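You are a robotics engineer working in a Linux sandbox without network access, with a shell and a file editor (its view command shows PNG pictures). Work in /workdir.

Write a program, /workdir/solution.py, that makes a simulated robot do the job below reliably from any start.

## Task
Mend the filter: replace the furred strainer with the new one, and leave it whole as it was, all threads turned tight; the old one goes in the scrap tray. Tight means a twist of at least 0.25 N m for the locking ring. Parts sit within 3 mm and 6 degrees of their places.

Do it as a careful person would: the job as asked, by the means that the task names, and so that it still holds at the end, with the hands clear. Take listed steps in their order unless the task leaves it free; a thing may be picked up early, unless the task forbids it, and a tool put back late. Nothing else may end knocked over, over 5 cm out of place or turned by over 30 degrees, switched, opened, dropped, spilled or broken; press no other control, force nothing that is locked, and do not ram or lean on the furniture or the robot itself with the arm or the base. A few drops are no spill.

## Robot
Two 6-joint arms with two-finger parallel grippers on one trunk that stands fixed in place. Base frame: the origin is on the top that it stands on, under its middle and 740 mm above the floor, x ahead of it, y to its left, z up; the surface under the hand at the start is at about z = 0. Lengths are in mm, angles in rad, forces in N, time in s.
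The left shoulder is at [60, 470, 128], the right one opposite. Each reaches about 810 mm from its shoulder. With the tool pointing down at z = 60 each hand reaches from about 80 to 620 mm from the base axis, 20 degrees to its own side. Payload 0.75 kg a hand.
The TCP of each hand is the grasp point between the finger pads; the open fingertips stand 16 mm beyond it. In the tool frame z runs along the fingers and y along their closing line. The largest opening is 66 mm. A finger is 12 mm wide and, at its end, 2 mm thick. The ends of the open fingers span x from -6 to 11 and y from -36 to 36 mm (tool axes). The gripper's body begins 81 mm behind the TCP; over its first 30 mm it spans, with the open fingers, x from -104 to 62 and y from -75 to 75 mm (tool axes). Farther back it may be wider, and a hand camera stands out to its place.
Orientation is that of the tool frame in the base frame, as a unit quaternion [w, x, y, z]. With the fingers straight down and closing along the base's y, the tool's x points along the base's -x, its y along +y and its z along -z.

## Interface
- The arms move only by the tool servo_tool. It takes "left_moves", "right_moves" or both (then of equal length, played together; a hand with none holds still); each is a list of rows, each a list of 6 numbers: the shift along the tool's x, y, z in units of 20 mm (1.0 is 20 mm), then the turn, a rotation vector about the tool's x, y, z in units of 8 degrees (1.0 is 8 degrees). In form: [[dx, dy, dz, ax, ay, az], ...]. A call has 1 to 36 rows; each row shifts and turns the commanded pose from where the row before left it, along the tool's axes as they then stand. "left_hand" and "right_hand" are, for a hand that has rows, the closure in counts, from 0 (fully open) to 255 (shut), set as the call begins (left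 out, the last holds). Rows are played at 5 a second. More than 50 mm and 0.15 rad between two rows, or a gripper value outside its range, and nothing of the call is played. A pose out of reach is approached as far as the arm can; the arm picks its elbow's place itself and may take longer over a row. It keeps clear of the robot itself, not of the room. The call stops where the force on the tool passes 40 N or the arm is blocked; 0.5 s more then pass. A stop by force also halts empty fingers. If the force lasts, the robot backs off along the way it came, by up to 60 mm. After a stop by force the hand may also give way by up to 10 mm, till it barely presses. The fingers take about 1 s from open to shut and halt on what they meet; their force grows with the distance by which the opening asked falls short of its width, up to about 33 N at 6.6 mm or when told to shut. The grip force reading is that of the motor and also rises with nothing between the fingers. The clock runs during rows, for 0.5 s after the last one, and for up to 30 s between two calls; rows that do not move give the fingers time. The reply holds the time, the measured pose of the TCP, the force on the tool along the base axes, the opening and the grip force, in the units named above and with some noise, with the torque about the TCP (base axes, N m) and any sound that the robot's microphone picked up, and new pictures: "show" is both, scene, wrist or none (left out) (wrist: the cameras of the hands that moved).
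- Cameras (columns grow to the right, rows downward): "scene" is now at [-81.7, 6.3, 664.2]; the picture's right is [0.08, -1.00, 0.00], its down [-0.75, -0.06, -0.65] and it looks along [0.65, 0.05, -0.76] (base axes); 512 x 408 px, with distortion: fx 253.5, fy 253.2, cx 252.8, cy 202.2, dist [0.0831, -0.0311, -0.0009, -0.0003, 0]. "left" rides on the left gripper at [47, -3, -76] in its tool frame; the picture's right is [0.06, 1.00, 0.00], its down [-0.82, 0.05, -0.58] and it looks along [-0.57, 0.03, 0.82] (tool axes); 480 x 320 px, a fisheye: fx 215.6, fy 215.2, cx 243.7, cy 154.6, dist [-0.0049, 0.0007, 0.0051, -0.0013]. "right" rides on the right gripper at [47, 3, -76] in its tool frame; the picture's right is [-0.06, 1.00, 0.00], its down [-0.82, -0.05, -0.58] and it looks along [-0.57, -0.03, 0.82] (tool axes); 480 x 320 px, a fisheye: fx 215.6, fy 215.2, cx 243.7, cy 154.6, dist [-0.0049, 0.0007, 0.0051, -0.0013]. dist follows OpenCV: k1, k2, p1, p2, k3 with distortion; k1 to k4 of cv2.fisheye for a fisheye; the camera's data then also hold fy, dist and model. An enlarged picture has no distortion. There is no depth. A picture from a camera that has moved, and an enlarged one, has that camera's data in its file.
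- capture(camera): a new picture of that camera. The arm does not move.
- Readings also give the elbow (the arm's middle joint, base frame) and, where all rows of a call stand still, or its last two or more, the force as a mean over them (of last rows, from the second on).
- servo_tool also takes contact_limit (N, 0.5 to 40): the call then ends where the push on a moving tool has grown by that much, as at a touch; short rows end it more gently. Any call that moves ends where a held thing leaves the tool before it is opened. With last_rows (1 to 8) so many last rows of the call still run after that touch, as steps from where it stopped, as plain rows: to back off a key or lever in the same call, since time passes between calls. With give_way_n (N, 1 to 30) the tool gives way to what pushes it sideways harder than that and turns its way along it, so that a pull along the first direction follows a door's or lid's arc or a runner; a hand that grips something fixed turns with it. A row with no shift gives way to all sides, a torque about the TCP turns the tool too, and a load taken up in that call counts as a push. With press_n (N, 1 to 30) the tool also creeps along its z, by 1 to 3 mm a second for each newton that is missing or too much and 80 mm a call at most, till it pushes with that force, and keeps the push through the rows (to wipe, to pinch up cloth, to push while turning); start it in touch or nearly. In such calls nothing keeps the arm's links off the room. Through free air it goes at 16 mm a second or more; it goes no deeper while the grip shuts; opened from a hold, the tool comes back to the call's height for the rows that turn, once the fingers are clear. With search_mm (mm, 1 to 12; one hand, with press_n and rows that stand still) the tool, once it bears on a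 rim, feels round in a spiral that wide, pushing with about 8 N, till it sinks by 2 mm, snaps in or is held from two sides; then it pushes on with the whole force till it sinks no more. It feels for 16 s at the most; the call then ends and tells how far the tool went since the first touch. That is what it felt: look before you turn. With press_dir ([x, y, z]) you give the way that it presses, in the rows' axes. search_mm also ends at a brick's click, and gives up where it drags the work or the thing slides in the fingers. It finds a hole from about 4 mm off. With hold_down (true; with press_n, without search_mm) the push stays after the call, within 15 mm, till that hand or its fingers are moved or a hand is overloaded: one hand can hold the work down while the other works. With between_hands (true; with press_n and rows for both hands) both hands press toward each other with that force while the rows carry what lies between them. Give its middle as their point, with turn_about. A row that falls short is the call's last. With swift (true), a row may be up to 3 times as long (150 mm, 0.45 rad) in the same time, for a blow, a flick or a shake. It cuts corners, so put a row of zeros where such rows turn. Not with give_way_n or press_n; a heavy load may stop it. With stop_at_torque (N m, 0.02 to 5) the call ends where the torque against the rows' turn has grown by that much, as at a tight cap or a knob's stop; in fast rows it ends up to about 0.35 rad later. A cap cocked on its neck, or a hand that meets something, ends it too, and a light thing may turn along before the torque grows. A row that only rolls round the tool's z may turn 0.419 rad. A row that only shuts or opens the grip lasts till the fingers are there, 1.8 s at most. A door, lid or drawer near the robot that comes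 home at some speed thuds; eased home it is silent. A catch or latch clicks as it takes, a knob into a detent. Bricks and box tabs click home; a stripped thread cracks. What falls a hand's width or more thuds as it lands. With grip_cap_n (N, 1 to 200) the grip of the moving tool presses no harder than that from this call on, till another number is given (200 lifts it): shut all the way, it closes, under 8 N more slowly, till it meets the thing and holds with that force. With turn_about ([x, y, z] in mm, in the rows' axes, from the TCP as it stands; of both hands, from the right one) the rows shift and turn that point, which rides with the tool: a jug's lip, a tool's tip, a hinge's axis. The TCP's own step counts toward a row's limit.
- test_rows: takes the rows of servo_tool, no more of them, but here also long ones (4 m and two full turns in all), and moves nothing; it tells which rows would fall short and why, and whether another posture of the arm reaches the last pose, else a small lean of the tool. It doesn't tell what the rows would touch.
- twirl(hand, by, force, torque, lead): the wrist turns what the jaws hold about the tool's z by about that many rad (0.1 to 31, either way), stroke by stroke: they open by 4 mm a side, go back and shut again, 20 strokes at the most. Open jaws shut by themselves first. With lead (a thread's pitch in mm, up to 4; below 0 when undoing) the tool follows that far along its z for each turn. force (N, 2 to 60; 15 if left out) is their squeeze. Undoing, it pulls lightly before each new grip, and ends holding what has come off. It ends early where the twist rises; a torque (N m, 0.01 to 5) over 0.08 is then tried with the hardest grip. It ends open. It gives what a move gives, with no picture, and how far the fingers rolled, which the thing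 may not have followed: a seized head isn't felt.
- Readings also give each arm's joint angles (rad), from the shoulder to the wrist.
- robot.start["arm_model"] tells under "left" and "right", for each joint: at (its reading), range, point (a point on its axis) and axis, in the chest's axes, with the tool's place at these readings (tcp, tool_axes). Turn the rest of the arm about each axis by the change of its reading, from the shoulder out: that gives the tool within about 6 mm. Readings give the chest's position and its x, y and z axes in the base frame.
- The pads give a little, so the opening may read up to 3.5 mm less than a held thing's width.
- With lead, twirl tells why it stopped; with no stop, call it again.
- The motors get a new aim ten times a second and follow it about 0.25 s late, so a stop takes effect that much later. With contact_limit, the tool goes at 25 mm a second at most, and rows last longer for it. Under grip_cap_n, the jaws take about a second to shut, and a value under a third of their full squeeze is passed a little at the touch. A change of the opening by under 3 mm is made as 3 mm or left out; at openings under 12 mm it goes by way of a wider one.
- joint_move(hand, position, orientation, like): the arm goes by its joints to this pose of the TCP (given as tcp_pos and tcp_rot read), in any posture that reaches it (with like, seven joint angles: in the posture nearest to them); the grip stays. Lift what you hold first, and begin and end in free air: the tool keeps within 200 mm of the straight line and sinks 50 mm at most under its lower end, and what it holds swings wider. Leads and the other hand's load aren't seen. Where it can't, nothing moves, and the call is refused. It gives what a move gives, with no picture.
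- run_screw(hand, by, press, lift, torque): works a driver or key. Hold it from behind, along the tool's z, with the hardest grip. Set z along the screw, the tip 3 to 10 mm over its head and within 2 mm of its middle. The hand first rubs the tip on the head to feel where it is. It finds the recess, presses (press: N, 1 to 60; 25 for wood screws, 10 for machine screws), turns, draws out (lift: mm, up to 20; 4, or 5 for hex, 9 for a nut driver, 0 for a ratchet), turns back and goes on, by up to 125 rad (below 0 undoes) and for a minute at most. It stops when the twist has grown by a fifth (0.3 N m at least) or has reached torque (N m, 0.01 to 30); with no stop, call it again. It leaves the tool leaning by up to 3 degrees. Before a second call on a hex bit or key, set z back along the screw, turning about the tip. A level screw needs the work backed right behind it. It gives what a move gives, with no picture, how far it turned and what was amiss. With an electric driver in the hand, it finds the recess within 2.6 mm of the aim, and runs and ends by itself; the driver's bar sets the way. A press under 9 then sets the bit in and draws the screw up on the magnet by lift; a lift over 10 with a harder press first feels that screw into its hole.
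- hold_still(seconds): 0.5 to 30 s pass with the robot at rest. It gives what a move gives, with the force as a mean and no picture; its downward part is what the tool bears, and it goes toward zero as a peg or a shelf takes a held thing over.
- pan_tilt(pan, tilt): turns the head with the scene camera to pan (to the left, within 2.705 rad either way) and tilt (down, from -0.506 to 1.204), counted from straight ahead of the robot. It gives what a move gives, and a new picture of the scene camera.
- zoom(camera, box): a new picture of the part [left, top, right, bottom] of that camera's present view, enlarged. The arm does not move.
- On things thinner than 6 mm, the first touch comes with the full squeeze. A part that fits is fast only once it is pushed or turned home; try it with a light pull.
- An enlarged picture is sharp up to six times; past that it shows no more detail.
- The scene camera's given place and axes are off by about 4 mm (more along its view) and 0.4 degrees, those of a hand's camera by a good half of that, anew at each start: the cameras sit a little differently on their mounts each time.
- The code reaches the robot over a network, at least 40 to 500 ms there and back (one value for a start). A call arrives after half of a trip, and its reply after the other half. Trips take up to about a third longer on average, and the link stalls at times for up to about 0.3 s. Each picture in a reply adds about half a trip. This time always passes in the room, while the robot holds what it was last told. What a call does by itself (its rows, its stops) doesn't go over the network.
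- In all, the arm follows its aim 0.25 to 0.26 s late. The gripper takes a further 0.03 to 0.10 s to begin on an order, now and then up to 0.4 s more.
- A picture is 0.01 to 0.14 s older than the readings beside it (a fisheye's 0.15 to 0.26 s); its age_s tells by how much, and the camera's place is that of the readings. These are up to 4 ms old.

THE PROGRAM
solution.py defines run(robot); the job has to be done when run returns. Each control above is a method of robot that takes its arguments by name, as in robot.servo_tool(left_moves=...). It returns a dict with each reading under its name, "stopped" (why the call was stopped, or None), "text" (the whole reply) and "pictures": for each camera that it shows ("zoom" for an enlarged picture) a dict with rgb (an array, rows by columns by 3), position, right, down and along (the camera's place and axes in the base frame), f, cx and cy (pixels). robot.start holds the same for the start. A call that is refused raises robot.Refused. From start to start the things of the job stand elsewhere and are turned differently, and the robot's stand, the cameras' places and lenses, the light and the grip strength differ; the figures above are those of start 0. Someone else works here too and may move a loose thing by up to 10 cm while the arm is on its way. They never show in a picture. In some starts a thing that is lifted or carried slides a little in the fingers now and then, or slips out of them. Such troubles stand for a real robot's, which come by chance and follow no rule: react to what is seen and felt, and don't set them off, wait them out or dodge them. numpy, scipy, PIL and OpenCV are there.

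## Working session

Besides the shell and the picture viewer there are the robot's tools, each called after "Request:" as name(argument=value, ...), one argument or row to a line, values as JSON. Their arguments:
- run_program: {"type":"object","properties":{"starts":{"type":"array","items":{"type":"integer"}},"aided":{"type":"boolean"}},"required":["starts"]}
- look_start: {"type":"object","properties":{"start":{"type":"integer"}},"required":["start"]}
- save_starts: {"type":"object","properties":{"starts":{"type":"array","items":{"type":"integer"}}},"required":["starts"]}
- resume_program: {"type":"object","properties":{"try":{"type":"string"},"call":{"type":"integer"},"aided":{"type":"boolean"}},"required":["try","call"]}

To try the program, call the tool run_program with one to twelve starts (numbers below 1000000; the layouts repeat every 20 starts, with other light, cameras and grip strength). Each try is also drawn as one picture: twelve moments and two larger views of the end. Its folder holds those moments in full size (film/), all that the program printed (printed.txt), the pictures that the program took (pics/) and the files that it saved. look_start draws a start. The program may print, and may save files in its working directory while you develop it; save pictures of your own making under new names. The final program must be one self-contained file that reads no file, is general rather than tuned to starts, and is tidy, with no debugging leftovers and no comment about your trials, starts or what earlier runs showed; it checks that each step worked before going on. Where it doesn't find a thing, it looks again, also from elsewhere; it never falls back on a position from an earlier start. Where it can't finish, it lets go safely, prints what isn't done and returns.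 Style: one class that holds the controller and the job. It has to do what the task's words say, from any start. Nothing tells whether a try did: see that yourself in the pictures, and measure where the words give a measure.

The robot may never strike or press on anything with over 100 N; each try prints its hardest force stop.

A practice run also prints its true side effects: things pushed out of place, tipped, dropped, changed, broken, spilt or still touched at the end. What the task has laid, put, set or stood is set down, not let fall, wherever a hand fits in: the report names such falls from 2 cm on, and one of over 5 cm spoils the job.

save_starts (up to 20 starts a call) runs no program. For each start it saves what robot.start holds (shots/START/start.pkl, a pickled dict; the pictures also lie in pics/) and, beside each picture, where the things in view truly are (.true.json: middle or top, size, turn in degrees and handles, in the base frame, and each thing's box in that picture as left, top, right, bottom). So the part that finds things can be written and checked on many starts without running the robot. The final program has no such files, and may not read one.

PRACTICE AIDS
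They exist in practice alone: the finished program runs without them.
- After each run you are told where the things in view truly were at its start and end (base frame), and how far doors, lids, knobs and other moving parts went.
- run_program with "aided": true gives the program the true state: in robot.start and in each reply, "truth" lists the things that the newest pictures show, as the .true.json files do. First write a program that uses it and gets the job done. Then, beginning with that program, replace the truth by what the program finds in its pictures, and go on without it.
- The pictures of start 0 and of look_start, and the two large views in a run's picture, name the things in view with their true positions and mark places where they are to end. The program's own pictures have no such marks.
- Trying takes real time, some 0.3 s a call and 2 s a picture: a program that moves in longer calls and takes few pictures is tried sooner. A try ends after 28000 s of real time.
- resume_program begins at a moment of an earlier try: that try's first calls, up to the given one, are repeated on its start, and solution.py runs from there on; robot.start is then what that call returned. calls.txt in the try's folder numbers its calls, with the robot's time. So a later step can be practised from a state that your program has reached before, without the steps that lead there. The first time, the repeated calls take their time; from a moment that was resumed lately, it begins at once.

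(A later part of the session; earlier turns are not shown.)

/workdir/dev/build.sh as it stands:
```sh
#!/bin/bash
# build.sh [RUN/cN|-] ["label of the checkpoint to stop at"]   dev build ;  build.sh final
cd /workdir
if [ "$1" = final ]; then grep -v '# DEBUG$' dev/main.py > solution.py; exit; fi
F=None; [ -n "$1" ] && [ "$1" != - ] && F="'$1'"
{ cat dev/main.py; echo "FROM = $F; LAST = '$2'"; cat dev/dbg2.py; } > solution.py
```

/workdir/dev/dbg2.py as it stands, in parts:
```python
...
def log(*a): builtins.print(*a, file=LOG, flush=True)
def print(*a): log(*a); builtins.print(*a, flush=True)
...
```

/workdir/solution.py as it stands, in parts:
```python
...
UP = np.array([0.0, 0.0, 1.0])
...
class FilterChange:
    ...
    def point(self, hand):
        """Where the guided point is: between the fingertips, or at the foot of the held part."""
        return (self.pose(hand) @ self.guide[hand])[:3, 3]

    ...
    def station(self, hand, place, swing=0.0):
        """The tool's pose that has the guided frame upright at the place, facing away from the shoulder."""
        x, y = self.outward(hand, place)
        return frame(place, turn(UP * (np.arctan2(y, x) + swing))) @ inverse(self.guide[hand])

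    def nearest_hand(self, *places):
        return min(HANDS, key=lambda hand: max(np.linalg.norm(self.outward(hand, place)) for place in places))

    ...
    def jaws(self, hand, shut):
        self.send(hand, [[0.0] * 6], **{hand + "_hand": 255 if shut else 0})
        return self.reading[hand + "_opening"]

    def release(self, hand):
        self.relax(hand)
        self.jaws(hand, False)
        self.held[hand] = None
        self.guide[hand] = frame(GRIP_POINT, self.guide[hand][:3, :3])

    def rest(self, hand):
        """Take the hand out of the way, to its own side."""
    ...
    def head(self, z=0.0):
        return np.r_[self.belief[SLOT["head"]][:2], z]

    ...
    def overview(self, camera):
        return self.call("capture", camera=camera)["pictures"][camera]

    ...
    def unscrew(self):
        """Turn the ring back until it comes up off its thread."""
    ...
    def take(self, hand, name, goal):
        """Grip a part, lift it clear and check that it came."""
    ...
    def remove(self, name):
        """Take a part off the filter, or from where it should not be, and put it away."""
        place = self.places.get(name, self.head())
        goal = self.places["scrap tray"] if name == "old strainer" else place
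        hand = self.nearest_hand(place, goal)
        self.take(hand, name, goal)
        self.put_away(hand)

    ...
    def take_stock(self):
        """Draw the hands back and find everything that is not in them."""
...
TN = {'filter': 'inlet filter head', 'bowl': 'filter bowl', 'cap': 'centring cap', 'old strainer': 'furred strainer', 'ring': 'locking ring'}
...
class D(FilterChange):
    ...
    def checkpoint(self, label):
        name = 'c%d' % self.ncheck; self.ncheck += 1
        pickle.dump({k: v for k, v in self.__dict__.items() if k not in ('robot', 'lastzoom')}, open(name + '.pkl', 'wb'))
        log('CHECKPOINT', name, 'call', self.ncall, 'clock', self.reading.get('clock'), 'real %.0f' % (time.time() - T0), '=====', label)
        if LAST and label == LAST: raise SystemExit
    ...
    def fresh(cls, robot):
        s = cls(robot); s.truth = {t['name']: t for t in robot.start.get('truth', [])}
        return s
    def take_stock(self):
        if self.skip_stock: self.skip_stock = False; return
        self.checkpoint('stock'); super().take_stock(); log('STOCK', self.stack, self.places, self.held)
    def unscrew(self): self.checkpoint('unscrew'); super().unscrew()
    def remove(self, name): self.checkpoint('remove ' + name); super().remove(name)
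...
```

Request:
run_program(
  starts=[50,51,52,53,54,55,56,57,58,59,60,61],
)

```text
start 50: the program ran to its end; ended at 760 s after 498 calls; force stops 0; side effects: none; picture: runs/035_start50/film.png
truly, at the start (base frame, mm): inlet filter head middle [235.0, -56.0, 36.0], turned -91.0 degrees; new strainer middle [202.0, 255.0, 43.0], turned -116.0 degrees; centring cap middle [235.0, -56.0, 136.0], turned -91.0 degrees; filter bowl middle [235.0, -56.0, 103.0], turned -91.0 degrees; locking ring middle [235.0, -56.0, 54.0], turned -91.0 degrees; furred strainer middle [235.0, -56.0, 97.0], turned -91.0 degrees; scrap top [288.0, -253.0, 4.0], turned -107.0 degrees; scrap tray middle [288.0, -253.0, 13.0], turned -107.0 degrees; filter leaflet middle [555.0, -10.0, 133.0], turned -90.0 degrees; cartridge tray middle [280.0, 278.0, 7.0], turned -116.0 degrees
truly, at the end (base frame, mm): inlet filter head middle [229.0, -69.0, 36.0], turned -90.0 degrees; new strainer middle [229.0, -68.0, 97.0], turned -131.0 degrees; centring cap middle [229.0, -68.0, 136.0], turned -91.0 degrees; filter bowl middle [229.0, -68.0, 103.0], turned -88.0 degrees; locking ring middle [229.0, -69.0, 54.0], turned -33.0 degrees; furred strainer middle [291.0, -253.0, 43.0], turned -116.0 degrees; scrap top [288.0, -253.0, 4.0], turned -107.0 degrees; cartridge tray middle [280.0, 278.0, 7.0], turned -116.0 degrees; scrap tray middle [288.0, -253.0, 13.0], turned -107.0 degrees
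[116] load bowl moved [ 1.71  0.54 10.05 -0.48 -2.82  0.17] hold [-1.63  0.04 65.01]
last twists [0.1  0.34 0.52 0.55] excess [0.43 0.47]
The filter is mended.

start 51: the program ran to its end; ended at 842 s after 542 calls; force stops 0; side effects: none; picture: runs/035_start51/film.png
truly, at the start (base frame, mm): inlet filter head middle [345.0, 63.0, 36.0], turned -6.0 degrees; new strainer middle [256.0, 295.0, 43.0], turned -95.0 degrees; centring cap middle [345.0, 63.0, 136.0], turned -6.0 degrees; filter bowl middle [345.0, 63.0, 103.0], turned -6.0 degrees; locking ring middle [345.0, 63.0, 54.0], turned -6.0 degrees; furred strainer middle [345.0, 63.0, 97.0], turned -6.0 degrees; scrap top [320.0, -181.0, 4.0], turned -60.0 degrees; cartridge tray middle [321.0, 345.0, 7.0], turned -95.0 degrees; scrap tray middle [320.0, -181.0, 13.0], turned -60.0 degrees; filter leaflet middle [606.0, 107.0, 133.0], turned -91.0 degrees
truly, at the end (base frame, mm): inlet filter head middle [338.0, 75.0, 36.0], turned -5.0 degrees; new strainer middle [339.0, 75.0, 97.0], turned -108.0 degrees; centring cap middle [339.0, 75.0, 136.0], turned -6.0 degrees; filter bowl middle [338.0, 75.0, 103.0], turned 2.0 degrees; locking ring middle [338.0, 75.0, 54.0], turned -57.0 degrees; furred strainer middle [328.0, -182.0, 43.0], turned -21.0 degrees; scrap top [320.0, -181.0, 4.0], turned -60.0 degrees; cartridge tray middle [321.0, 345.0, 7.0], turned -95.0 degrees; scrap tray middle [320.0, -181.0, 13.0], turned -60.0 degrees
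last twists [0.15 0.42 0.47 0.62] excess [0.37 0.52]
The filter is mended.

start 52: the program ran to its end; ended at 683 s after 518 calls; force stops 0; side effects: none; picture: runs/035_start52/film.png
truly, at the start (base frame, mm): inlet filter head middle [208.0, -27.0, 36.0], turned -45.0 degrees; new strainer middle [230.0, 222.0, 43.0], turned -90.0 degrees; centring cap middle [208.0, -27.0, 136.0], turned -45.0 degrees; filter bowl middle [208.0, -27.0, 103.0], turned -45.0 degrees; locking ring middle [208.0, -27.0, 54.0], turned -45.0 degrees; furred strainer middle [208.0, -27.0, 97.0], turned -45.0 degrees; scrap top [320.0, -288.0, 4.0], turned -118.0 degrees; scrap tray middle [320.0, -288.0, 13.0], turned -118.0 degrees; cartridge tray middle [290.0, 277.0, 7.0], turned -90.0 degrees; filter leaflet middle [555.0, -15.0, 133.0], turned -89.0 degrees
truly, at the end (base frame, mm): inlet filter head middle [205.0, -39.0, 36.0], turned -49.0 degrees; new strainer middle [206.0, -39.0, 97.0], turned -111.0 degrees; centring cap middle [206.0, -38.0, 136.0], turned -48.0 degrees; filter bowl middle [205.0, -39.0, 103.0], turned -36.0 degrees; locking ring middle [205.0, -39.0, 54.0], turned -26.0 degrees; furred strainer middle [325.0, -295.0, 43.0], turned -83.0 degrees; scrap top [320.0, -288.0, 4.0], turned -118.0 degrees; scrap tray middle [320.0, -288.0, 13.0], turned -118.0 degrees; cartridge tray middle [290.0, 277.0, 7.0], turned -90.0 degrees
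last twists [0.27 0.41 0.54 0.68] excess [0.44 0.57]
The filter is mended.

start 53: the program ran to its end; ended at 668 s after 495 calls; force stops 0; side effects: none; picture: runs/035_start53/film.png
truly, at the start (base frame, mm): inlet filter head middle [299.0, 115.0, 36.0], turned -49.0 degrees; new strainer middle [276.0, 304.0, 43.0], turned -78.0 degrees; centring cap middle [299.0, 115.0, 136.0], turned -49.0 degrees; filter bowl middle [299.0, 115.0, 103.0], turned -49.0 degrees; locking ring middle [299.0, 115.0, 54.0], turned -49.0 degrees; furred strainer middle [299.0, 115.0, 97.0], turned -49.0 degrees; scrap top [319.0, -147.0, 4.0], turned -95.0 degrees; scrap tray middle [319.0, -147.0, 13.0], turned -95.0 degrees; cartridge tray middle [323.0, 371.0, 7.0], turned -78.0 degrees; filter leaflet middle [605.0, 90.0, 133.0], turned -90.0 degrees
truly, at the end (base frame, mm): inlet filter head middle [295.0, 122.0, 36.0], turned -49.0 degrees; new strainer middle [295.0, 122.0, 97.0], turned -98.0 degrees; centring cap middle [295.0, 122.0, 136.0], turned -45.0 degrees; filter bowl middle [295.0, 122.0, 103.0], turned -26.0 degrees; locking ring middle [295.0, 122.0, 55.0], turned 8.0 degrees; furred strainer middle [327.0, -142.0, 43.0], turned -66.0 degrees; scrap top [319.0, -147.0, 4.0], turned -95.0 degrees; cartridge tray middle [323.0, 371.0, 7.0], turned -78.0 degrees; scrap tray middle [319.0, -147.0, 13.0], turned -95.0 degrees
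[296] load bowl moved [ 2.55 -0.11  7.02  0.05 -1.04 -0.02] hold [ 1.51  0.05 64.26]
last twists [ 0.11 -0.14  0.53  0.53] excess [0.43 0.42]
The filter is mended.

start 54: the program ran to its end; ended at 700 s after 511 calls; force stops 0; side effects: none; picture: runs/035_start54/film.png
truly, at the start (base frame, mm): inlet filter head middle [273.0, -125.0, 36.0], turned -112.0 degrees; new strainer middle [284.0, 88.0, 43.0], turned -68.0 degrees; centring cap middle [273.0, -125.0, 136.0], turned -112.0 degrees; filter bowl middle [273.0, -125.0, 103.0], turned -112.0 degrees; locking ring middle [273.0, -125.0, 54.0], turned -112.0 degrees; furred strainer middle [273.0, -125.0, 97.0], turned -112.0 degrees; scrap top [327.0, -321.0, 4.0], turned -79.0 degrees; scrap tray middle [327.0, -321.0, 13.0], turned -79.0 degrees; cartridge tray middle [319.0, 162.0, 7.0], turned -68.0 degrees
truly, at the end (base frame, mm): inlet filter head middle [269.0, -131.0, 36.0], turned -113.0 degrees; new strainer middle [268.0, -131.0, 97.0], turned -69.0 degrees; centring cap middle [268.0, -131.0, 136.0], turned -108.0 degrees; filter bowl middle [269.0, -131.0, 103.0], turned -106.0 degrees; locking ring middle [269.0, -131.0, 54.0], turned -94.0 degrees; furred strainer middle [327.0, -336.0, 43.0], turned -143.0 degrees; scrap top [327.0, -321.0, 4.0], turned -79.0 degrees; scrap tray middle [327.0, -321.0, 13.0], turned -79.0 degrees; cartridge tray middle [319.0, 162.0, 7.0], turned -68.0 degrees
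Trouble: the new strainer is not where it was.
[310] load bowl moved [ 2.82  0.13  6.82 -0.15  0.78  0.05] hold [-0.82  0.05 66.11]
last twists [0.24 0.16 0.59 0.63] excess [0.49 0.53]
The filter is mended.

start 55: the program ran to its end; ended at 938 s after 516 calls; force stops 0; side effects: none; picture: runs/035_start55/film.png
truly, at the start (base frame, mm): inlet filter head middle [206.0, 20.0, 36.0], turned -98.0 degrees; new strainer middle [243.0, 238.0, 43.0], turned -82.0 degrees; centring cap middle [206.0, 20.0, 136.0], turned -98.0 degrees; filter bowl middle [206.0, 20.0, 103.0], turned -98.0 degrees; locking ring middle [206.0, 20.0, 54.0], turned -98.0 degrees; furred strainer middle [206.0, 20.0, 97.0], turned -98.0 degrees; scrap top [257.0, -192.0, 4.0], turned -87.0 degrees; scrap tray middle [257.0, -192.0, 13.0], turned -87.0 degrees; cartridge tray middle [294.0, 301.0, 7.0], turned -82.0 degrees; filter leaflet middle [555.0, 111.0, 133.0], turned -90.0 degrees
truly, at the end (base frame, mm): inlet filter head middle [206.0, 24.0, 36.0], turned -98.0 degrees; new strainer middle [206.0, 24.0, 97.0], turned -118.0 degrees; centring cap middle [206.0, 24.0, 136.0], turned -120.0 degrees; filter bowl middle [206.0, 25.0, 103.0], turned -90.0 degrees; locking ring middle [206.0, 24.0, 54.0], turned -50.0 degrees; furred strainer middle [262.0, -190.0, 43.0], turned -117.0 degrees; scrap top [257.0, -192.0, 4.0], turned -87.0 degrees; cartridge tray middle [294.0, 301.0, 7.0], turned -82.0 degrees; scrap tray middle [257.0, -192.0, 13.0], turned -87.0 degrees; filter leaflet middle [555.0, 111.0, 133.0], turned -90.0 degrees
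last twists [0.25 0.34 0.49 0.57] excess [0.38 0.46]
The filter is mended.

start 56: the program ran to its end; ended at 855 s after 505 calls; force stops 0; side effects: none; picture: runs/035_start56/film.png
truly, at the start (base frame, mm): inlet filter head middle [253.0, 40.0, 36.0], turned -36.0 degrees; new strainer middle [301.0, 225.0, 43.0], turned -77.0 degrees; centring cap middle [253.0, 40.0, 136.0], turned -36.0 degrees; filter bowl middle [253.0, 40.0, 103.0], turned -36.0 degrees; locking ring middle [253.0, 40.0, 54.0], turned -36.0 degrees; furred strainer middle [253.0, 40.0, 97.0], turned -36.0 degrees; scrap top [312.0, -198.0, 4.0], turned -85.0 degrees; scrap tray middle [312.0, -198.0, 13.0], turned -85.0 degrees; cartridge tray middle [347.0, 292.0, 7.0], turned -77.0 degrees; filter leaflet middle [605.0, 40.0, 133.0], turned -90.0 degrees
truly, at the end (base frame, mm): inlet filter head middle [248.0, 54.0, 36.0], turned -35.0 degrees; new strainer middle [249.0, 53.0, 97.0], turned -96.0 degrees; centring cap middle [249.0, 53.0, 136.0], turned -29.0 degrees; filter bowl middle [249.0, 53.0, 103.0], turned -31.0 degrees; locking ring middle [248.0, 54.0, 54.0], turned 24.0 degrees; furred strainer middle [314.0, -195.0, 43.0], turned -55.0 degrees; scrap top [312.0, -198.0, 4.0], turned -85.0 degrees; cartridge tray middle [347.0, 292.0, 7.0], turned -77.0 degrees; scrap tray middle [312.0, -198.0, 13.0], turned -85.0 degrees
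[120] load bowl moved [ 4.55  0.04 12.32 -0.03 -1.32  0.01] hold [ 3.22 -0.   72.14]
last twists [0.14 0.42 0.51 0.55] excess [0.41 0.45]
The filter is mended.

start 57: the program ran to its end; ended at 733 s after 519 calls; force stops 0; side effects: none; picture: runs/035_start57/film.png
truly, at the start (base frame, mm): inlet filter head middle [209.0, 41.0, 36.0], turned -78.0 degrees; new strainer middle [254.0, 271.0, 43.0], turned -100.0 degrees; centring cap middle [209.0, 41.0, 136.0], turned -78.0 degrees; filter bowl middle [209.0, 41.0, 103.0], turned -78.0 degrees; locking ring middle [209.0, 41.0, 54.0], turned -78.0 degrees; furred strainer middle [209.0, 41.0, 97.0], turned -78.0 degrees; scrap top [351.0, -245.0, 4.0], turned -116.0 degrees; cartridge tray middle [322.0, 315.0, 7.0], turned -100.0 degrees; scrap tray middle [351.0, -245.0, 13.0], turned -116.0 degrees; filter leaflet middle [605.0, 40.0, 133.0], turned -90.0 degrees
truly, at the end (base frame, mm): inlet filter head middle [206.0, 51.0, 36.0], turned -78.0 degrees; new strainer middle [206.0, 51.0, 97.0], turned -125.0 degrees; centring cap middle [206.0, 51.0, 136.0], turned -78.0 degrees; filter bowl middle [206.0, 50.0, 103.0], turned -78.0 degrees; locking ring middle [206.0, 51.0, 55.0], turned -51.0 degrees; furred strainer middle [352.0, -247.0, 43.0], turned -115.0 degrees; scrap top [351.0, -244.0, 4.0], turned -116.0 degrees; cartridge tray middle [322.0, 315.0, 7.0], turned -100.0 degrees; scrap tray middle [351.0, -244.0, 13.0], turned -116.0 degrees
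last twists [0.28 0.41 0.5  0.59] excess [0.4  0.49]
The filter is mended.

start 58: the program ran to its end; ended at 654 s after 493 calls; force stops 0; side effects: none; picture: runs/035_start58/film.png
truly, at the start (base frame, mm): inlet filter head middle [378.0, 32.0, 36.0], turned -62.0 degrees; new strainer middle [268.0, 221.0, 43.0], turned -78.0 degrees; centring cap middle [378.0, 32.0, 136.0], turned -62.0 degrees; filter bowl middle [378.0, 32.0, 103.0], turned -62.0 degrees; locking ring middle [378.0, 32.0, 54.0], turned -62.0 degrees; furred strainer middle [378.0, 32.0, 97.0], turned -62.0 degrees; scrap top [375.0, -191.0, 4.0], turned -61.0 degrees; cartridge tray middle [316.0, 287.0, 7.0], turned -78.0 degrees; scrap tray middle [375.0, -191.0, 13.0], turned -61.0 degrees; filter leaflet middle [605.0, 40.0, 133.0], turned -90.0 degrees
truly, at the end (base frame, mm): inlet filter head middle [375.0, 36.0, 36.0], turned -63.0 degrees; new strainer middle [375.0, 36.0, 97.0], turned -82.0 degrees; centring cap middle [375.0, 36.0, 136.0], turned -64.0 degrees; filter bowl middle [375.0, 36.0, 103.0], turned -63.0 degrees; locking ring middle [375.0, 36.0, 54.0], turned -10.0 degrees; furred strainer middle [387.0, -201.0, 43.0], turned -80.0 degrees; scrap top [375.0, -191.0, 4.0], turned -61.0 degrees; cartridge tray middle [316.0, 287.0, 7.0], turned -78.0 degrees; scrap tray middle [375.0, -191.0, 13.0], turned -61.0 degrees
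[292] load bowl moved [ 3.81 -0.1   5.79  0.2  -0.01 -0.07] hold [-0.48 -0.14 65.42]
last twists [0.12 0.22 0.55 0.65] excess [0.45 0.55]
The filter is mended.

start 59: the program ran to its end; ended at 960 s after 571 calls; force stops 0; side effects: none; picture: runs/035_start59/film.png
truly, at the start (base frame, mm): inlet filter head middle [396.0, 63.0, 36.0], turned -120.0 degrees; new strainer middle [250.0, 289.0, 43.0], turned -91.0 degrees; centring cap middle [396.0, 63.0, 136.0], turned -120.0 degrees; filter bowl middle [396.0, 63.0, 103.0], turned -120.0 degrees; locking ring middle [396.0, 63.0, 54.0], turned -120.0 degrees; furred strainer middle [396.0, 63.0, 97.0], turned -120.0 degrees; scrap top [345.0, -163.0, 4.0], turned -112.0 degrees; cartridge tray middle [311.0, 343.0, 7.0], turned -91.0 degrees; scrap tray middle [345.0, -163.0, 13.0], turned -112.0 degrees; filter leaflet middle [605.0, 90.0, 133.0], turned -90.0 degrees
truly, at the end (base frame, mm): inlet filter head middle [387.0, 75.0, 36.0], turned -120.0 degrees; new strainer middle [386.0, 75.0, 97.0], turned -96.0 degrees; centring cap middle [387.0, 75.0, 136.0], turned -120.0 degrees; filter bowl middle [387.0, 74.0, 103.0], turned -121.0 degrees; locking ring middle [387.0, 75.0, 54.0], turned 62.0 degrees; furred strainer middle [352.0, -158.0, 43.0], turned -130.0 degrees; scrap top [345.0, -163.0, 4.0], turned -112.0 degrees; cartridge tray middle [311.0, 343.0, 7.0], turned -91.0 degrees; scrap tray middle [345.0, -163.0, 13.0], turned -112.0 degrees
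Trouble: the bowl is stuck.
last twists [0.15 0.38 0.56 0.65] excess [0.46 0.55]
The filter is mended.

start 60: the program ran to its end; ended at 809 s after 506 calls; force stops 0; side effects: none; picture: runs/035_start60/film.png
truly, at the start (base frame, mm): inlet filter head middle [314.0, -22.0, 36.0], turned -52.0 degrees; new strainer middle [278.0, 219.0, 43.0], turned -78.0 degrees; centring cap middle [314.0, -22.0, 136.0], turned -52.0 degrees; filter bowl middle [314.0, -22.0, 103.0], turned -52.0 degrees; locking ring middle [314.0, -22.0, 54.0], turned -52.0 degrees; furred strainer middle [314.0, -22.0, 97.0], turned -52.0 degrees; scrap top [329.0, -214.0, 4.0], turned -96.0 degrees; scrap tray middle [329.0, -214.0, 13.0], turned -96.0 degrees; cartridge tray middle [325.0, 285.0, 7.0], turned -78.0 degrees; filter leaflet middle [605.0, 40.0, 133.0], turned -90.0 degrees
truly, at the end (base frame, mm): inlet filter head middle [308.0, -33.0, 36.0], turned -54.0 degrees; new strainer middle [307.0, -33.0, 97.0], turned -91.0 degrees; centring cap middle [308.0, -33.0, 136.0], turned -50.0 degrees; filter bowl middle [308.0, -33.0, 103.0], turned -53.0 degrees; locking ring middle [308.0, -33.0, 55.0], turned -20.0 degrees; furred strainer middle [337.0, -219.0, 43.0], turned -67.0 degrees; scrap top [329.0, -214.0, 4.0], turned -96.0 degrees; cartridge tray middle [325.0, 285.0, 7.0], turned -78.0 degrees; scrap tray middle [329.0, -214.0, 13.0], turned -96.0 degrees
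last twists [0.06 0.29 0.4  0.55] excess [0.32 0.47]
The filter is mended.

start 61: the program ran to its end; ended at 693 s after 520 calls; force stops 0; side effects: none; picture: runs/035_start61/film.png
truly, at the start (base frame, mm): inlet filter head middle [385.0, 1.0, 36.0], turned -82.0 degrees; new strainer middle [278.0, 171.0, 43.0], turned -74.0 degrees; centring cap middle [385.0, 1.0, 136.0], turned -82.0 degrees; filter bowl middle [385.0, 1.0, 103.0], turned -82.0 degrees; locking ring middle [385.0, 1.0, 54.0], turned -82.0 degrees; furred strainer middle [385.0, 1.0, 97.0], turned -82.0 degrees; scrap top [322.0, -254.0, 4.0], turned -110.0 degrees; scrap tray middle [322.0, -254.0, 13.0], turned -110.0 degrees; cartridge tray middle [321.0, 240.0, 7.0], turned -74.0 degrees; filter leaflet middle [605.0, -10.0, 133.0], turned -90.0 degrees
truly, at the end (base frame, mm): inlet filter head middle [378.0, -8.0, 36.0], turned -82.0 degrees; new strainer middle [377.0, -8.0, 97.0], turned -77.0 degrees; centring cap middle [378.0, -8.0, 136.0], turned -79.0 degrees; filter bowl middle [378.0, -8.0, 103.0], turned -90.0 degrees; locking ring middle [378.0, -8.0, 55.0], turned -30.0 degrees; furred strainer middle [338.0, -256.0, 43.0], turned -99.0 degrees; scrap top [322.0, -254.0, 4.0], turned -110.0 degrees; scrap tray middle [322.0, -254.0, 13.0], turned -110.0 degrees; cartridge tray middle [321.0, 240.0, 7.0], turned -74.0 degrees
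last twists [0.29 0.55 0.4  0.61] excess [0.3  0.51]
The filter is mended.
```

```bash
cd /workdir; python3 - <<'EOF'
import glob,re
import numpy as np
for f in sorted(glob.glob('runs/035_start*/log.txt')):
    cur=None; seqs=[]; last=None
    for l in open(f):
        if 'CHECKPOINT' in l: cur=[l.split('=====')[1].strip(),[]]; seqs.append(cur)
        m=re.match(r'\s+hold \[(.*)\]',l)
        if m and cur: cur[1].append([float(x) for x in m.group(1).split()])
    print(f[5:-8],' | '.join('%s %s'%(n.split()[1][:3],' '.join('%.0f'%h[2] for h in hs)) for n,hs in seqs if hs))
EOF
grep -B14 -A22 'load bowl moved' runs/035_start56/log.txt | grep -v surprise | cut -c1-170; grep -B32 -A1 'bowl is stuck' runs/035_start59/log.txt | grep -v 'surprise\|head \[' | cut -c1-170
```

```text
035_start50 bow 65 65 65 67 | cap 10 10 10 10 | old 51 51 51 51 51 | new 50 50 50 50 | cap 12 12 12 12 | bow 54 55 55 55
035_start51 bow 59 58 61 58 | cap 11 11 11 11 | old 50 50 50 50 50 | new 50 50 50 51 | cap 12 12 12 12 | bow 56 57 58 58
035_start52 bow 57 56 56 57 | cap 10 10 10 10 | old 49 49 49 49 49 | new 47 46 46 47 | cap 12 12 12 12 | bow 62 61 62 62
035_start53 bow 58 54 56 55 | cap 8 8 8 8 | old 47 47 47 47 47 | new 47 47 47 47 | cap 17 17 17 17 | bow 64 64 65 65
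035_start54 bow 55 56 56 56 | cap 11 11 11 11 | old 50 49 49 49 49 | new 47 45 45 45 | cap 19 19 19 19 | bow 66 66 66 66
035_start55 bow 57 57 58 58 | cap 10 10 10 10 | old 49 49 49 49 49 | new 50 51 50 51 | cap 13 13 13 13 | bow 57 58 60 56
035_start56 bow 72 73 73 73 | cap 11 11 11 11 | old 52 52 52 52 52 | new 50 50 49 49 | cap 10 11 11 11 | bow 58 61 57 61
035_start57 bow 58 58 57 58 | cap 13 13 13 13 | old 49 49 49 49 49 | new 52 53 52 52 | cap 14 14 14 14 | bow 56 57 57 57
035_start58 bow 58 57 54 55 | cap 9 9 9 9 | old 46 46 46 46 46 | new 48 48 48 48 | cap 17 17 17 17 | bow 65 65 65 65
035_start59 bow 58 58 58 58 | cap 9 9 9 9 | old 46 46 46 46 45 | new 48 47 47 47 | cap 14 14 14 14 | bow 59 59 60 58
035_start60 bow 60 60 61 60 | cap 11 11 13 11 | old 52 52 52 52 52 | new 51 51 52 51 | cap 13 13 13 13 | bow 57 57 58 57
035_start61 bow 59 59 60 59 | cap 7 7 7 7 | old 47 47 47 47 47 | new 49 49 49 49 | cap 12 12 12 12 | bow 58 58 58 58
[111] sight left blue [ 1.33  0.73 -0.91  0.07 -0.19 -0.05] [0.21 0.13 0.38 0.12 0.12 0.15] 0.85 n 1 dbg/111_25.jpg
      head [256.34  46.96] yaw 143.5 err off [  6.97  14.09 -11.89 -55.28  -2.53  33.79]
[113] sight left blue [-0.46 -0.25  0.91  0.03  0.06 -0.09] [0.13 0.11 0.27 0.11 0.12 0.13] 0.85 n 1 dbg/113_26.jpg
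      head [256.49  46.74] yaw 143.4 err off [  7.79  16.05 -11.96 -55.71  -3.12  35.48]
[114] settle 1 [-0.6   0.67  0.01] 
[115] take bowl 38.6 [-1.3  5.   0.7] 
[116] lift 3 [-0.16  0.52  1.46] [ 1.8 -4.2  0.1] 
[117] lift 7 [ 0.84 -0.34  6.28] [ 0.1  0.1 -4.6] 
[118] lift 12 [ 1.16 -0.85 12.2 ] [ 0.8 -0.5 -2.1] 
[120] sight left dark [ -0.05   0.04 -13.13   0.03  -1.32  -0.  ] [0.18 0.11 0.42 0.23 0.58 0.06] 0.88 n 18 dbg/120_27.jpg
      part bowl [256.04  46.06 158.11] tilt [-0.47  1.24]
      hold [ 3.22 -0.   72.14]
[120] load bowl moved [ 4.55  0.04 12.32 -0.03 -1.32  0.01] hold [ 3.22 -0.   72.14]
[120] spot left [105. 120.] 18.4 dbg/120_28.jpg
[122] sight left dark [ 0.13  0.01 -6.27 -0.07 -1.5  -0.  ] [0.21 0.11 0.45 0.22 0.5  0.06] 0.86 n 18 dbg/122_29.jpg
      part bowl [172.26  87.38 169.92] tilt [-0.31  0.19]
      hold [ 3.28 -0.1  73.28]
[124] sight left dark [ 0.19  0.09 -6.43  0.11 -1.47  0.  ] [0.19 0.1  0.36 0.22 0.48 0.06] 0.9 n 18 dbg/124_30.jpg
      part bowl [104.43 119.49 172.34] tilt [-0.39  0.13]
      hold [ 3.2   0.05 73.44]
[126] sight left dark [ -0.09   0.09 -13.58   0.06  -1.03  -0.  ] [0.22 0.11 0.4  0.2  0.51 0.06] 0.9 n 18 dbg/126_31.jpg
      part bowl [105.54 120.86  46.4 ] tilt [ 0.63 -0.58]
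      hold [ 2.89 -0.02 72.61]
[129] lower 6.48 [-0.06 -0.18 -0.88] [ 0.9 -0.4  1.4] 
[130] lower 3.98 [ 0.76  0.03 -0.36] [-0.5 -0.7  1.4] 
[131] lower 1.48 [ 0.25  1.78 -0.04] [-0.2  2.3  4.6] 
[132] lower -1.02 [ 0.01 -2.53  2.37] [0.4 0.8 7.3] 
[136] sight left dark [ 1.24  1.35 -1.79  0.04 -0.11  0.  ] [0.14 0.26 0.46 0.3  0.16 0.06] 0.84 n 2 dbg/136_32.jpg
      part bowl [106.26 118.82   0.21] tilt [-0.11 -0.04]
CHECKPOINT c3 call 136 clock 294.4 real 713 ===== remove cap
[138] sight left blue [ 3.35 -3.4  -1.78 -0.25 -0.31  0.1 ] [0.22 0.17 0.42 0.12 0.11 0.23] 0.81 n 1 dbg/138_33.jpg
      head [256.15  47.94] yaw 143.4 err off [  9.07  16.37 -16.27 -54.08  -6.46  34.31]
[140] sight left blue [ 2.61 -0.48 -0.3   0.07 -0.1   0.18] [0.25 0.16 0.41 0.1  0.1  0.2 ] 0.95 n 1 dbg/140_34.jpg
[97] sight left blue [ 0.46  1.85 -0.17  0.06 -0.02 -0.07] [0.16 0.1  0.23 0.11 0.16 0.19] 0.96 n 1 dbg/097_20.jpg
[98] settle 1 [ 0.57 -0.35 -1.09] 
[100] rise 5.0 0.18 
[100] stroke ring 50.7 p [-1.16  1.97  1.08] F [ 0.   4.4 -0.8] tw -0.07 57.3
[104] sight left blue [ 0.77  1.7   0.11  0.06 -0.02  0.72] [0.16 0.1  0.22 0.11 0.15 0.19] 0.96 n 1 dbg/104_21.jpg
[105] settle 1 [ 0.27  0.86 -0.75] 
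[107] rise 5.0 3.46 
[107] stroke ring 51.0 p [-0.9   2.07  4.07] F [-1.9  5.1  0.1] tw -0.06 56.6
[113] sight left blue [ 0.77  0.81 -1.07  0.14 -0.31 -0.72] [0.11 0.17 0.24 0.13 0.13 0.17] 0.99 n 1 dbg/113_22.jpg
[114] sight left dark [-0.31  0.22  1.18  0.14 -0.07 -0.  ] [0.24 0.27 0.46 0.78 0.82 0.06] 0.93 n 1 dbg/114_23.jpg
      part ring [394.93  59.48  52.18] tilt [-0.07 -0.14]
CHECKPOINT c2 call 114 clock 255.8 real 592 ===== remove bowl
[116] sight left blue [-1.51  0.33 -1.37  0.08  0.09 -0.02] [0.1  0.14 0.35 0.13 0.11 0.14] 0.89 n 1 dbg/116_24.jpg
[118] sight left blue [-0.2   1.1   0.94  0.06  0.05  0.05] [0.14 0.14 0.47 0.12 0.13 0.13] 0.72 n 1 dbg/118_25.jpg
[120] sight left blue [ 0.36 -0.16  0.78 -0.01  0.07  0.15] [0.1  0.11 0.27 0.12 0.11 0.12] 0.93 n 1 dbg/120_26.jpg
[121] settle 1 [0.56 0.14 2.22] 
[122] take bowl 39.0 [ 0.1 -1.5  4.5] 
[123] lift 3 [0.87 0.23 0.79] [ 3.2 -4.5 -0.2] 
[124] lift 7 [0.06 0.82 2.6 ] [ 3.1 -3.6 -2.9] 
[125] lift 12 [-1.2   1.42  5.71] [  1.4  -0.6 -12.1] 
Trouble: the bowl is stuck.
CHECKPOINT c3 call 128 clock 275.5 real 627 ===== stock
```

```bash
cd /workdir; cat > dev/x36.py <<'EOF'

class X(D):
    drop = None
    def go(self, hand, *goals, step=25.0, **o):
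        if self.drop and self.held[hand] and step == 12:
            name, h = self.held[hand], self.drop; self.drop = None
            p = self.point(hand)
            super().go(hand, self.station(hand, p + UP * (h - 12)), step=12)
            self.held[hand] = None
            super().go(hand, self.station(hand, p + UP * (h + 60)), step=12, **{hand + '_hand': 0}) if False else self.jaws(hand, False)
            self.release(hand); self.rest(hand); self.overview('scene')
            t = self.truth[TN.get(name, name)]
            print('[%d] dropped' % self.ncall, name, h, 'from', p, '->', t['centre'], 'tilt', t['tilt'], *((self.truth['locking ring']['centre'], self.truth['locking ring']['tilt']) if name == 'bowl' else ()))
            self.checkpoint('dropped ' + name)
            raise RuntimeError('dropped')
        super().go(hand, *goals, step=step, **o)
    def test(self, name, h):
        self.drop = h; place = self.places.get(name, self.head())
        try: self.take(self.nearest_hand(place), name, place)
        except RuntimeError as e:
            if str(e) != 'dropped': print(name, e)
def run(robot):
    d = X.fresh(robot); rng = np.random.default_rng(int(abs(robot.start['left_tcp_pos'][0]) * 10))
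    d.take_stock(); d.unscrew(); d.remove('bowl'); d.remove('cap')
    for name in ('old strainer', 'new strainer', 'bowl', 'cap'): d.test(name, int(rng.uniform(40, 62)))
EOF
dev/build.sh - && cat dev/x36.py >> solution.py; python3 -c "import solution"
```

```text
(no output)
```

Request:
run_program(
  starts=[2,3,6,9,13,17],
  aided=true,
)

```text
start 2: the program ran to its end; ended at 379 s after 265 calls; force stops 0; side effects: wf old was dropped, not set down; picture: runs/036_start2/film.png
truly, at the start (base frame, mm): inlet filter head middle [298.0, 3.0, 36.0], turned -53.0 degrees; new strainer middle [231.0, 206.0, 43.0], turned -85.0 degrees; centring cap middle [298.0, 3.0, 136.0], turned -53.0 degrees; filter bowl middle [298.0, 3.0, 103.0], turned -53.0 degrees; locking ring middle [298.0, 3.0, 54.0], turned -53.0 degrees; furred strainer middle [298.0, 3.0, 97.0], turned -53.0 degrees; scrap top [276.0, -231.0, 4.0], turned -61.0 degrees; scrap tray middle [276.0, -231.0, 13.0], turned -61.0 degrees; cartridge tray middle [286.0, 267.0, 7.0], turned -85.0 degrees; filter leaflet middle [555.0, -10.0, 133.0], turned -90.0 degrees
truly, at the end (base frame, mm): inlet filter head middle [296.0, 9.0, 36.0], turned -51.0 degrees; new strainer middle [233.0, 203.0, 43.0], turned -83.0 degrees; centring cap middle [396.0, 89.0, 8.0], turned -36.0 degrees; filter bowl middle [163.0, -54.0, 49.0], turned -64.0 degrees; locking ring middle [163.0, -54.0, 10.0], turned 4.0 degrees; furred strainer middle [294.0, -102.0, 15.0], turned -110.0 degrees; scrap top [276.0, -231.0, 4.0], turned -61.0 degrees; cartridge tray middle [286.0, 267.0, 7.0], turned -85.0 degrees; scrap tray middle [276.0, -231.0, 13.0], turned -61.0 degrees
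[198] dropped old strainer 43 from [299.87   8.81  69.01] -> [294.0, -102.0, 15.0] tilt 90
[216] dropped new strainer 60 from [232.98 206.62  15.78] -> [233.0, 203.0, 43.0] tilt 0
[240] dropped bowl 47 from [166.86 -32.68   4.93] -> [163.0, -54.0, 49.0] tilt 0 [163.0, -54.0, 10.0] 0
[265] dropped cap 56 from [400.54  91.17  12.48] -> [396.0, 89.0, 8.0] tilt 0

start 3: the program ran to its end; ended at 347 s after 241 calls; force stops 0; side effects: none; picture: runs/036_start3/film.png
truly, at the start (base frame, mm): inlet filter head middle [401.0, 53.0, 36.0], turned -124.0 degrees; new strainer middle [271.0, 253.0, 43.0], turned -83.0 degrees; centring cap middle [401.0, 53.0, 136.0], turned -124.0 degrees; filter bowl middle [401.0, 53.0, 103.0], turned -124.0 degrees; locking ring middle [401.0, 53.0, 54.0], turned -124.0 degrees; furred strainer middle [401.0, 53.0, 97.0], turned -124.0 degrees; scrap top [333.0, -219.0, 4.0], turned -84.0 degrees; scrap tray middle [333.0, -219.0, 13.0], turned -84.0 degrees; cartridge tray middle [324.0, 315.0, 7.0], turned -83.0 degrees; filter leaflet middle [611.0, 28.0, 133.0], turned -90.0 degrees
truly, at the end (base frame, mm): inlet filter head middle [394.0, 58.0, 36.0], turned -124.0 degrees; new strainer middle [271.0, 255.0, 43.0], turned -87.0 degrees; centring cap middle [223.0, 153.0, 8.0], turned -18.0 degrees; filter bowl middle [264.0, 9.0, 49.0], turned -141.0 degrees; locking ring middle [264.0, 9.0, 10.0], turned -74.0 degrees; furred strainer middle [394.0, 58.0, 97.0], turned -125.0 degrees; scrap top [333.0, -219.0, 4.0], turned -84.0 degrees; cartridge tray middle [324.0, 315.0, 7.0], turned -83.0 degrees; scrap tray middle [333.0, -219.0, 13.0], turned -84.0 degrees
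[187] dropped old strainer 56 from [403.78  50.53  64.07] -> [394.0, 58.0, 97.0] tilt 0
[205] dropped new strainer 40 from [280.64 247.6   16.55] -> [271.0, 255.0, 43.0] tilt 0
[223] dropped bowl 52 from [264.24   8.56   5.04] -> [264.0, 9.0, 49.0] tilt 0 [264.0, 9.0, 10.0] 0
[241] dropped cap 41 from [166.74 161.9   14.57] -> [223.0, 153.0, 8.0] tilt 180

start 6: the program crashed; ended at 245 s after 130 calls; force stops 0; side effects: none; picture: runs/036_start6/film.png
truly, at the start (base frame, mm): inlet filter head middle [272.0, -14.0, 36.0], turned -104.0 degrees; new strainer middle [252.0, 274.0, 43.0], turned -99.0 degrees; centring cap middle [272.0, -14.0, 136.0], turned -104.0 degrees; filter bowl middle [272.0, -14.0, 103.0], turned -104.0 degrees; locking ring middle [272.0, -14.0, 54.0], turned -104.0 degrees; furred strainer middle [272.0, -14.0, 97.0], turned -104.0 degrees; scrap top [337.0, -236.0, 4.0], turned -90.0 degrees; scrap tray middle [337.0, -236.0, 13.0], turned -90.0 degrees; cartridge tray middle [320.0, 319.0, 7.0], turned -99.0 degrees; filter leaflet middle [610.0, 48.0, 133.0], turned -90.0 degrees
truly, at the end (base frame, mm): inlet filter head middle [269.0, -21.0, 36.0], turned -104.0 degrees; new strainer middle [252.0, 274.0, 43.0], turned -99.0 degrees; centring cap middle [269.0, -21.0, 136.0], turned -105.0 degrees; filter bowl middle [270.0, -20.0, 103.0], turned -58.0 degrees; locking ring middle [270.0, -20.0, 61.0], turned -19.0 degrees; furred strainer middle [270.0, -20.0, 97.0], turned -105.0 degrees; scrap top [337.0, -236.0, 4.0], turned -90.0 degrees; scrap tray middle [337.0, -236.0, 13.0], turned -90.0 degrees; cartridge tray middle [320.0, 319.0, 7.0], turned -99.0 degrees; filter leaflet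 middle [610.0, 48.0, 133.0], turned -90.0 degrees
Traceback (most recent call last):
  File "solution.py", line 1195, in run
    d.take_stock(); d.unscrew(); d.remove('bowl'); d.remove('cap')
                                 ~~~~~~~~^^^^^^^^
  File "solution.py", line 1160, in remove
    def remove(self, name): self.checkpoint('remove ' + name); super().remove(name)
                                                               ~~~~~~~~~~~~~~^^^^^^
  File "solution.py", line 987, in remove
    self.take(hand, name, goal)
    ~~~~~~~~~^^^^^^^^^^^^^^^^^^
  File "solution.py", line 934, in take
    raise RuntimeError("the %s is stuck" % name)
RuntimeError: the bowl is stuck

start 9: the program ran to its end; ended at 390 s after 257 calls; force stops 0; side effects: none; picture: runs/036_start9/film.png
truly, at the start (base frame, mm): inlet filter head middle [195.0, 42.0, 36.0], turned -48.0 degrees; new strainer middle [301.0, 267.0, 43.0], turned -91.0 degrees; centring cap middle [195.0, 42.0, 136.0], turned -48.0 degrees; filter bowl middle [195.0, 42.0, 103.0], turned -48.0 degrees; locking ring middle [195.0, 42.0, 54.0], turned -48.0 degrees; furred strainer middle [195.0, 42.0, 97.0], turned -48.0 degrees; scrap top [349.0, -160.0, 4.0], turned -79.0 degrees; cartridge tray middle [361.0, 322.0, 7.0], turned -91.0 degrees; scrap tray middle [349.0, -160.0, 13.0], turned -79.0 degrees; filter leaflet middle [605.0, 90.0, 133.0], turned -90.0 degrees
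truly, at the end (base frame, mm): inlet filter head middle [194.0, 51.0, 36.0], turned -47.0 degrees; new strainer middle [301.0, 266.0, 43.0], turned -86.0 degrees; centring cap middle [368.0, 125.0, 8.0], turned -30.0 degrees; filter bowl middle [34.0, 204.0, 27.0], turned 64.0 degrees; locking ring middle [37.0, 196.0, 30.0], turned 51.0 degrees; furred strainer middle [193.0, 51.0, 97.0], turned -52.0 degrees; scrap top [349.0, -160.0, 4.0], turned -79.0 degrees; cartridge tray middle [361.0, 322.0, 7.0], turned -91.0 degrees; scrap tray middle [349.0, -160.0, 13.0], turned -79.0 degrees
[199] dropped old strainer 50 from [196.56  48.11  70.84] -> [193.0, 51.0, 97.0] tilt 0
[219] dropped new strainer 42 from [306.79 265.5   15.29] -> [301.0, 266.0, 43.0] tilt 0
[238] dropped bowl 52 from [ 55.   139.92  10.96] -> [34.0, 204.0, 27.0] tilt 100 [37.0, 196.0, 30.0] 112
[257] dropped cap 45 from [364.31  92.89  11.07] -> [368.0, 125.0, 8.0] tilt 0

start 13: the program ran to its end; ended at 380 s after 234 calls; force stops 0; side effects: wf old was dropped, not set down; picture: runs/036_start13/film.png
truly, at the start (base frame, mm): inlet filter head middle [299.0, 115.0, 36.0], turned -49.0 degrees; new strainer middle [276.0, 304.0, 43.0], turned -78.0 degrees; centring cap middle [299.0, 115.0, 136.0], turned -49.0 degrees; filter bowl middle [299.0, 115.0, 103.0], turned -49.0 degrees; locking ring middle [299.0, 115.0, 54.0], turned -49.0 degrees; furred strainer middle [299.0, 115.0, 97.0], turned -49.0 degrees; scrap top [319.0, -147.0, 4.0], turned -95.0 degrees; scrap tray middle [319.0, -147.0, 13.0], turned -95.0 degrees; cartridge tray middle [323.0, 371.0, 7.0], turned -78.0 degrees; filter leaflet middle [605.0, 90.0, 133.0], turned -90.0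 degrees
truly, at the end (base frame, mm): inlet filter head middle [296.0, 121.0, 36.0], turned -49.0 degrees; new strainer middle [279.0, 302.0, 43.0], turned -84.0 degrees; centring cap middle [112.0, 236.0, 8.0], turned -81.0 degrees; filter bowl middle [171.0, 71.0, 49.0], turned -63.0 degrees; locking ring middle [171.0, 71.0, 10.0], turned -13.0 degrees; furred strainer middle [467.0, 60.0, 15.0], turned 147.0 degrees; scrap top [319.0, -147.0, 4.0], turned -95.0 degrees; cartridge tray middle [323.0, 371.0, 7.0], turned -78.0 degrees; scrap tray middle [319.0, -147.0, 13.0], turned -95.0 degrees
[193] dropped old strainer 46 from [295.69 117.37  70.02] -> [467.0, 60.0, 15.0] tilt 90
[212] dropped new strainer 47 from [277.2  297.89  18.09] -> [279.0, 302.0, 43.0] tilt 0
[230] dropped bowl 43 from [168.9   64.5    6.62] -> [171.0, 71.0, 49.0] tilt 0 [171.0, 71.0, 10.0] 0
cap the cap is not where it was

start 17: the program ran to its end; ended at 390 s after 270 calls; force stops 0; side effects: wf old was dropped, not set down; picture: runs/036_start17/film.png
truly, at the start (base frame, mm): inlet filter head middle [209.0, 41.0, 36.0], turned -78.0 degrees; new strainer middle [254.0, 271.0, 43.0], turned -100.0 degrees; centring cap middle [209.0, 41.0, 136.0], turned -78.0 degrees; filter bowl middle [209.0, 41.0, 103.0], turned -78.0 degrees; locking ring middle [209.0, 41.0, 54.0], turned -78.0 degrees; furred strainer middle [209.0, 41.0, 97.0], turned -78.0 degrees; scrap top [351.0, -245.0, 4.0], turned -116.0 degrees; cartridge tray middle [322.0, 315.0, 7.0], turned -100.0 degrees; scrap tray middle [351.0, -245.0, 13.0], turned -116.0 degrees; filter leaflet middle [605.0, 40.0, 133.0], turned -90.0 degrees
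truly, at the end (base frame, mm): inlet filter head middle [205.0, 54.0, 36.0], turned -77.0 degrees; new strainer middle [257.0, 272.0, 43.0], turned -96.0 degrees; centring cap middle [80.0, 143.0, 8.0], turned -98.0 degrees; filter bowl middle [352.0, 121.0, 49.0], turned -42.0 degrees; locking ring middle [352.0, 121.0, 10.0], turned 67.0 degrees; furred strainer middle [220.0, -38.0, 20.0], turned -174.0 degrees; scrap top [351.0, -245.0, 4.0], turned -116.0 degrees; cartridge tray middle [322.0, 315.0, 7.0], turned -100.0 degrees; scrap tray middle [351.0, -245.0, 13.0], turned -116.0 degrees
[216] dropped old strainer 57 from [208.29  38.66  71.02] -> [220.0, -38.0, 20.0] tilt 101
[234] dropped new strainer 55 from [262.69 258.94  16.18] -> [257.0, 272.0, 43.0] tilt 0
[251] dropped bowl 54 from [357.74 112.46   4.61] -> [352.0, 121.0, 49.0] tilt 0 [352.0, 121.0, 10.0] 0
[270] dropped cap 52 from [ 63.75 129.67  12.59] -> [80.0, 143.0, 8.0] tilt 0
```

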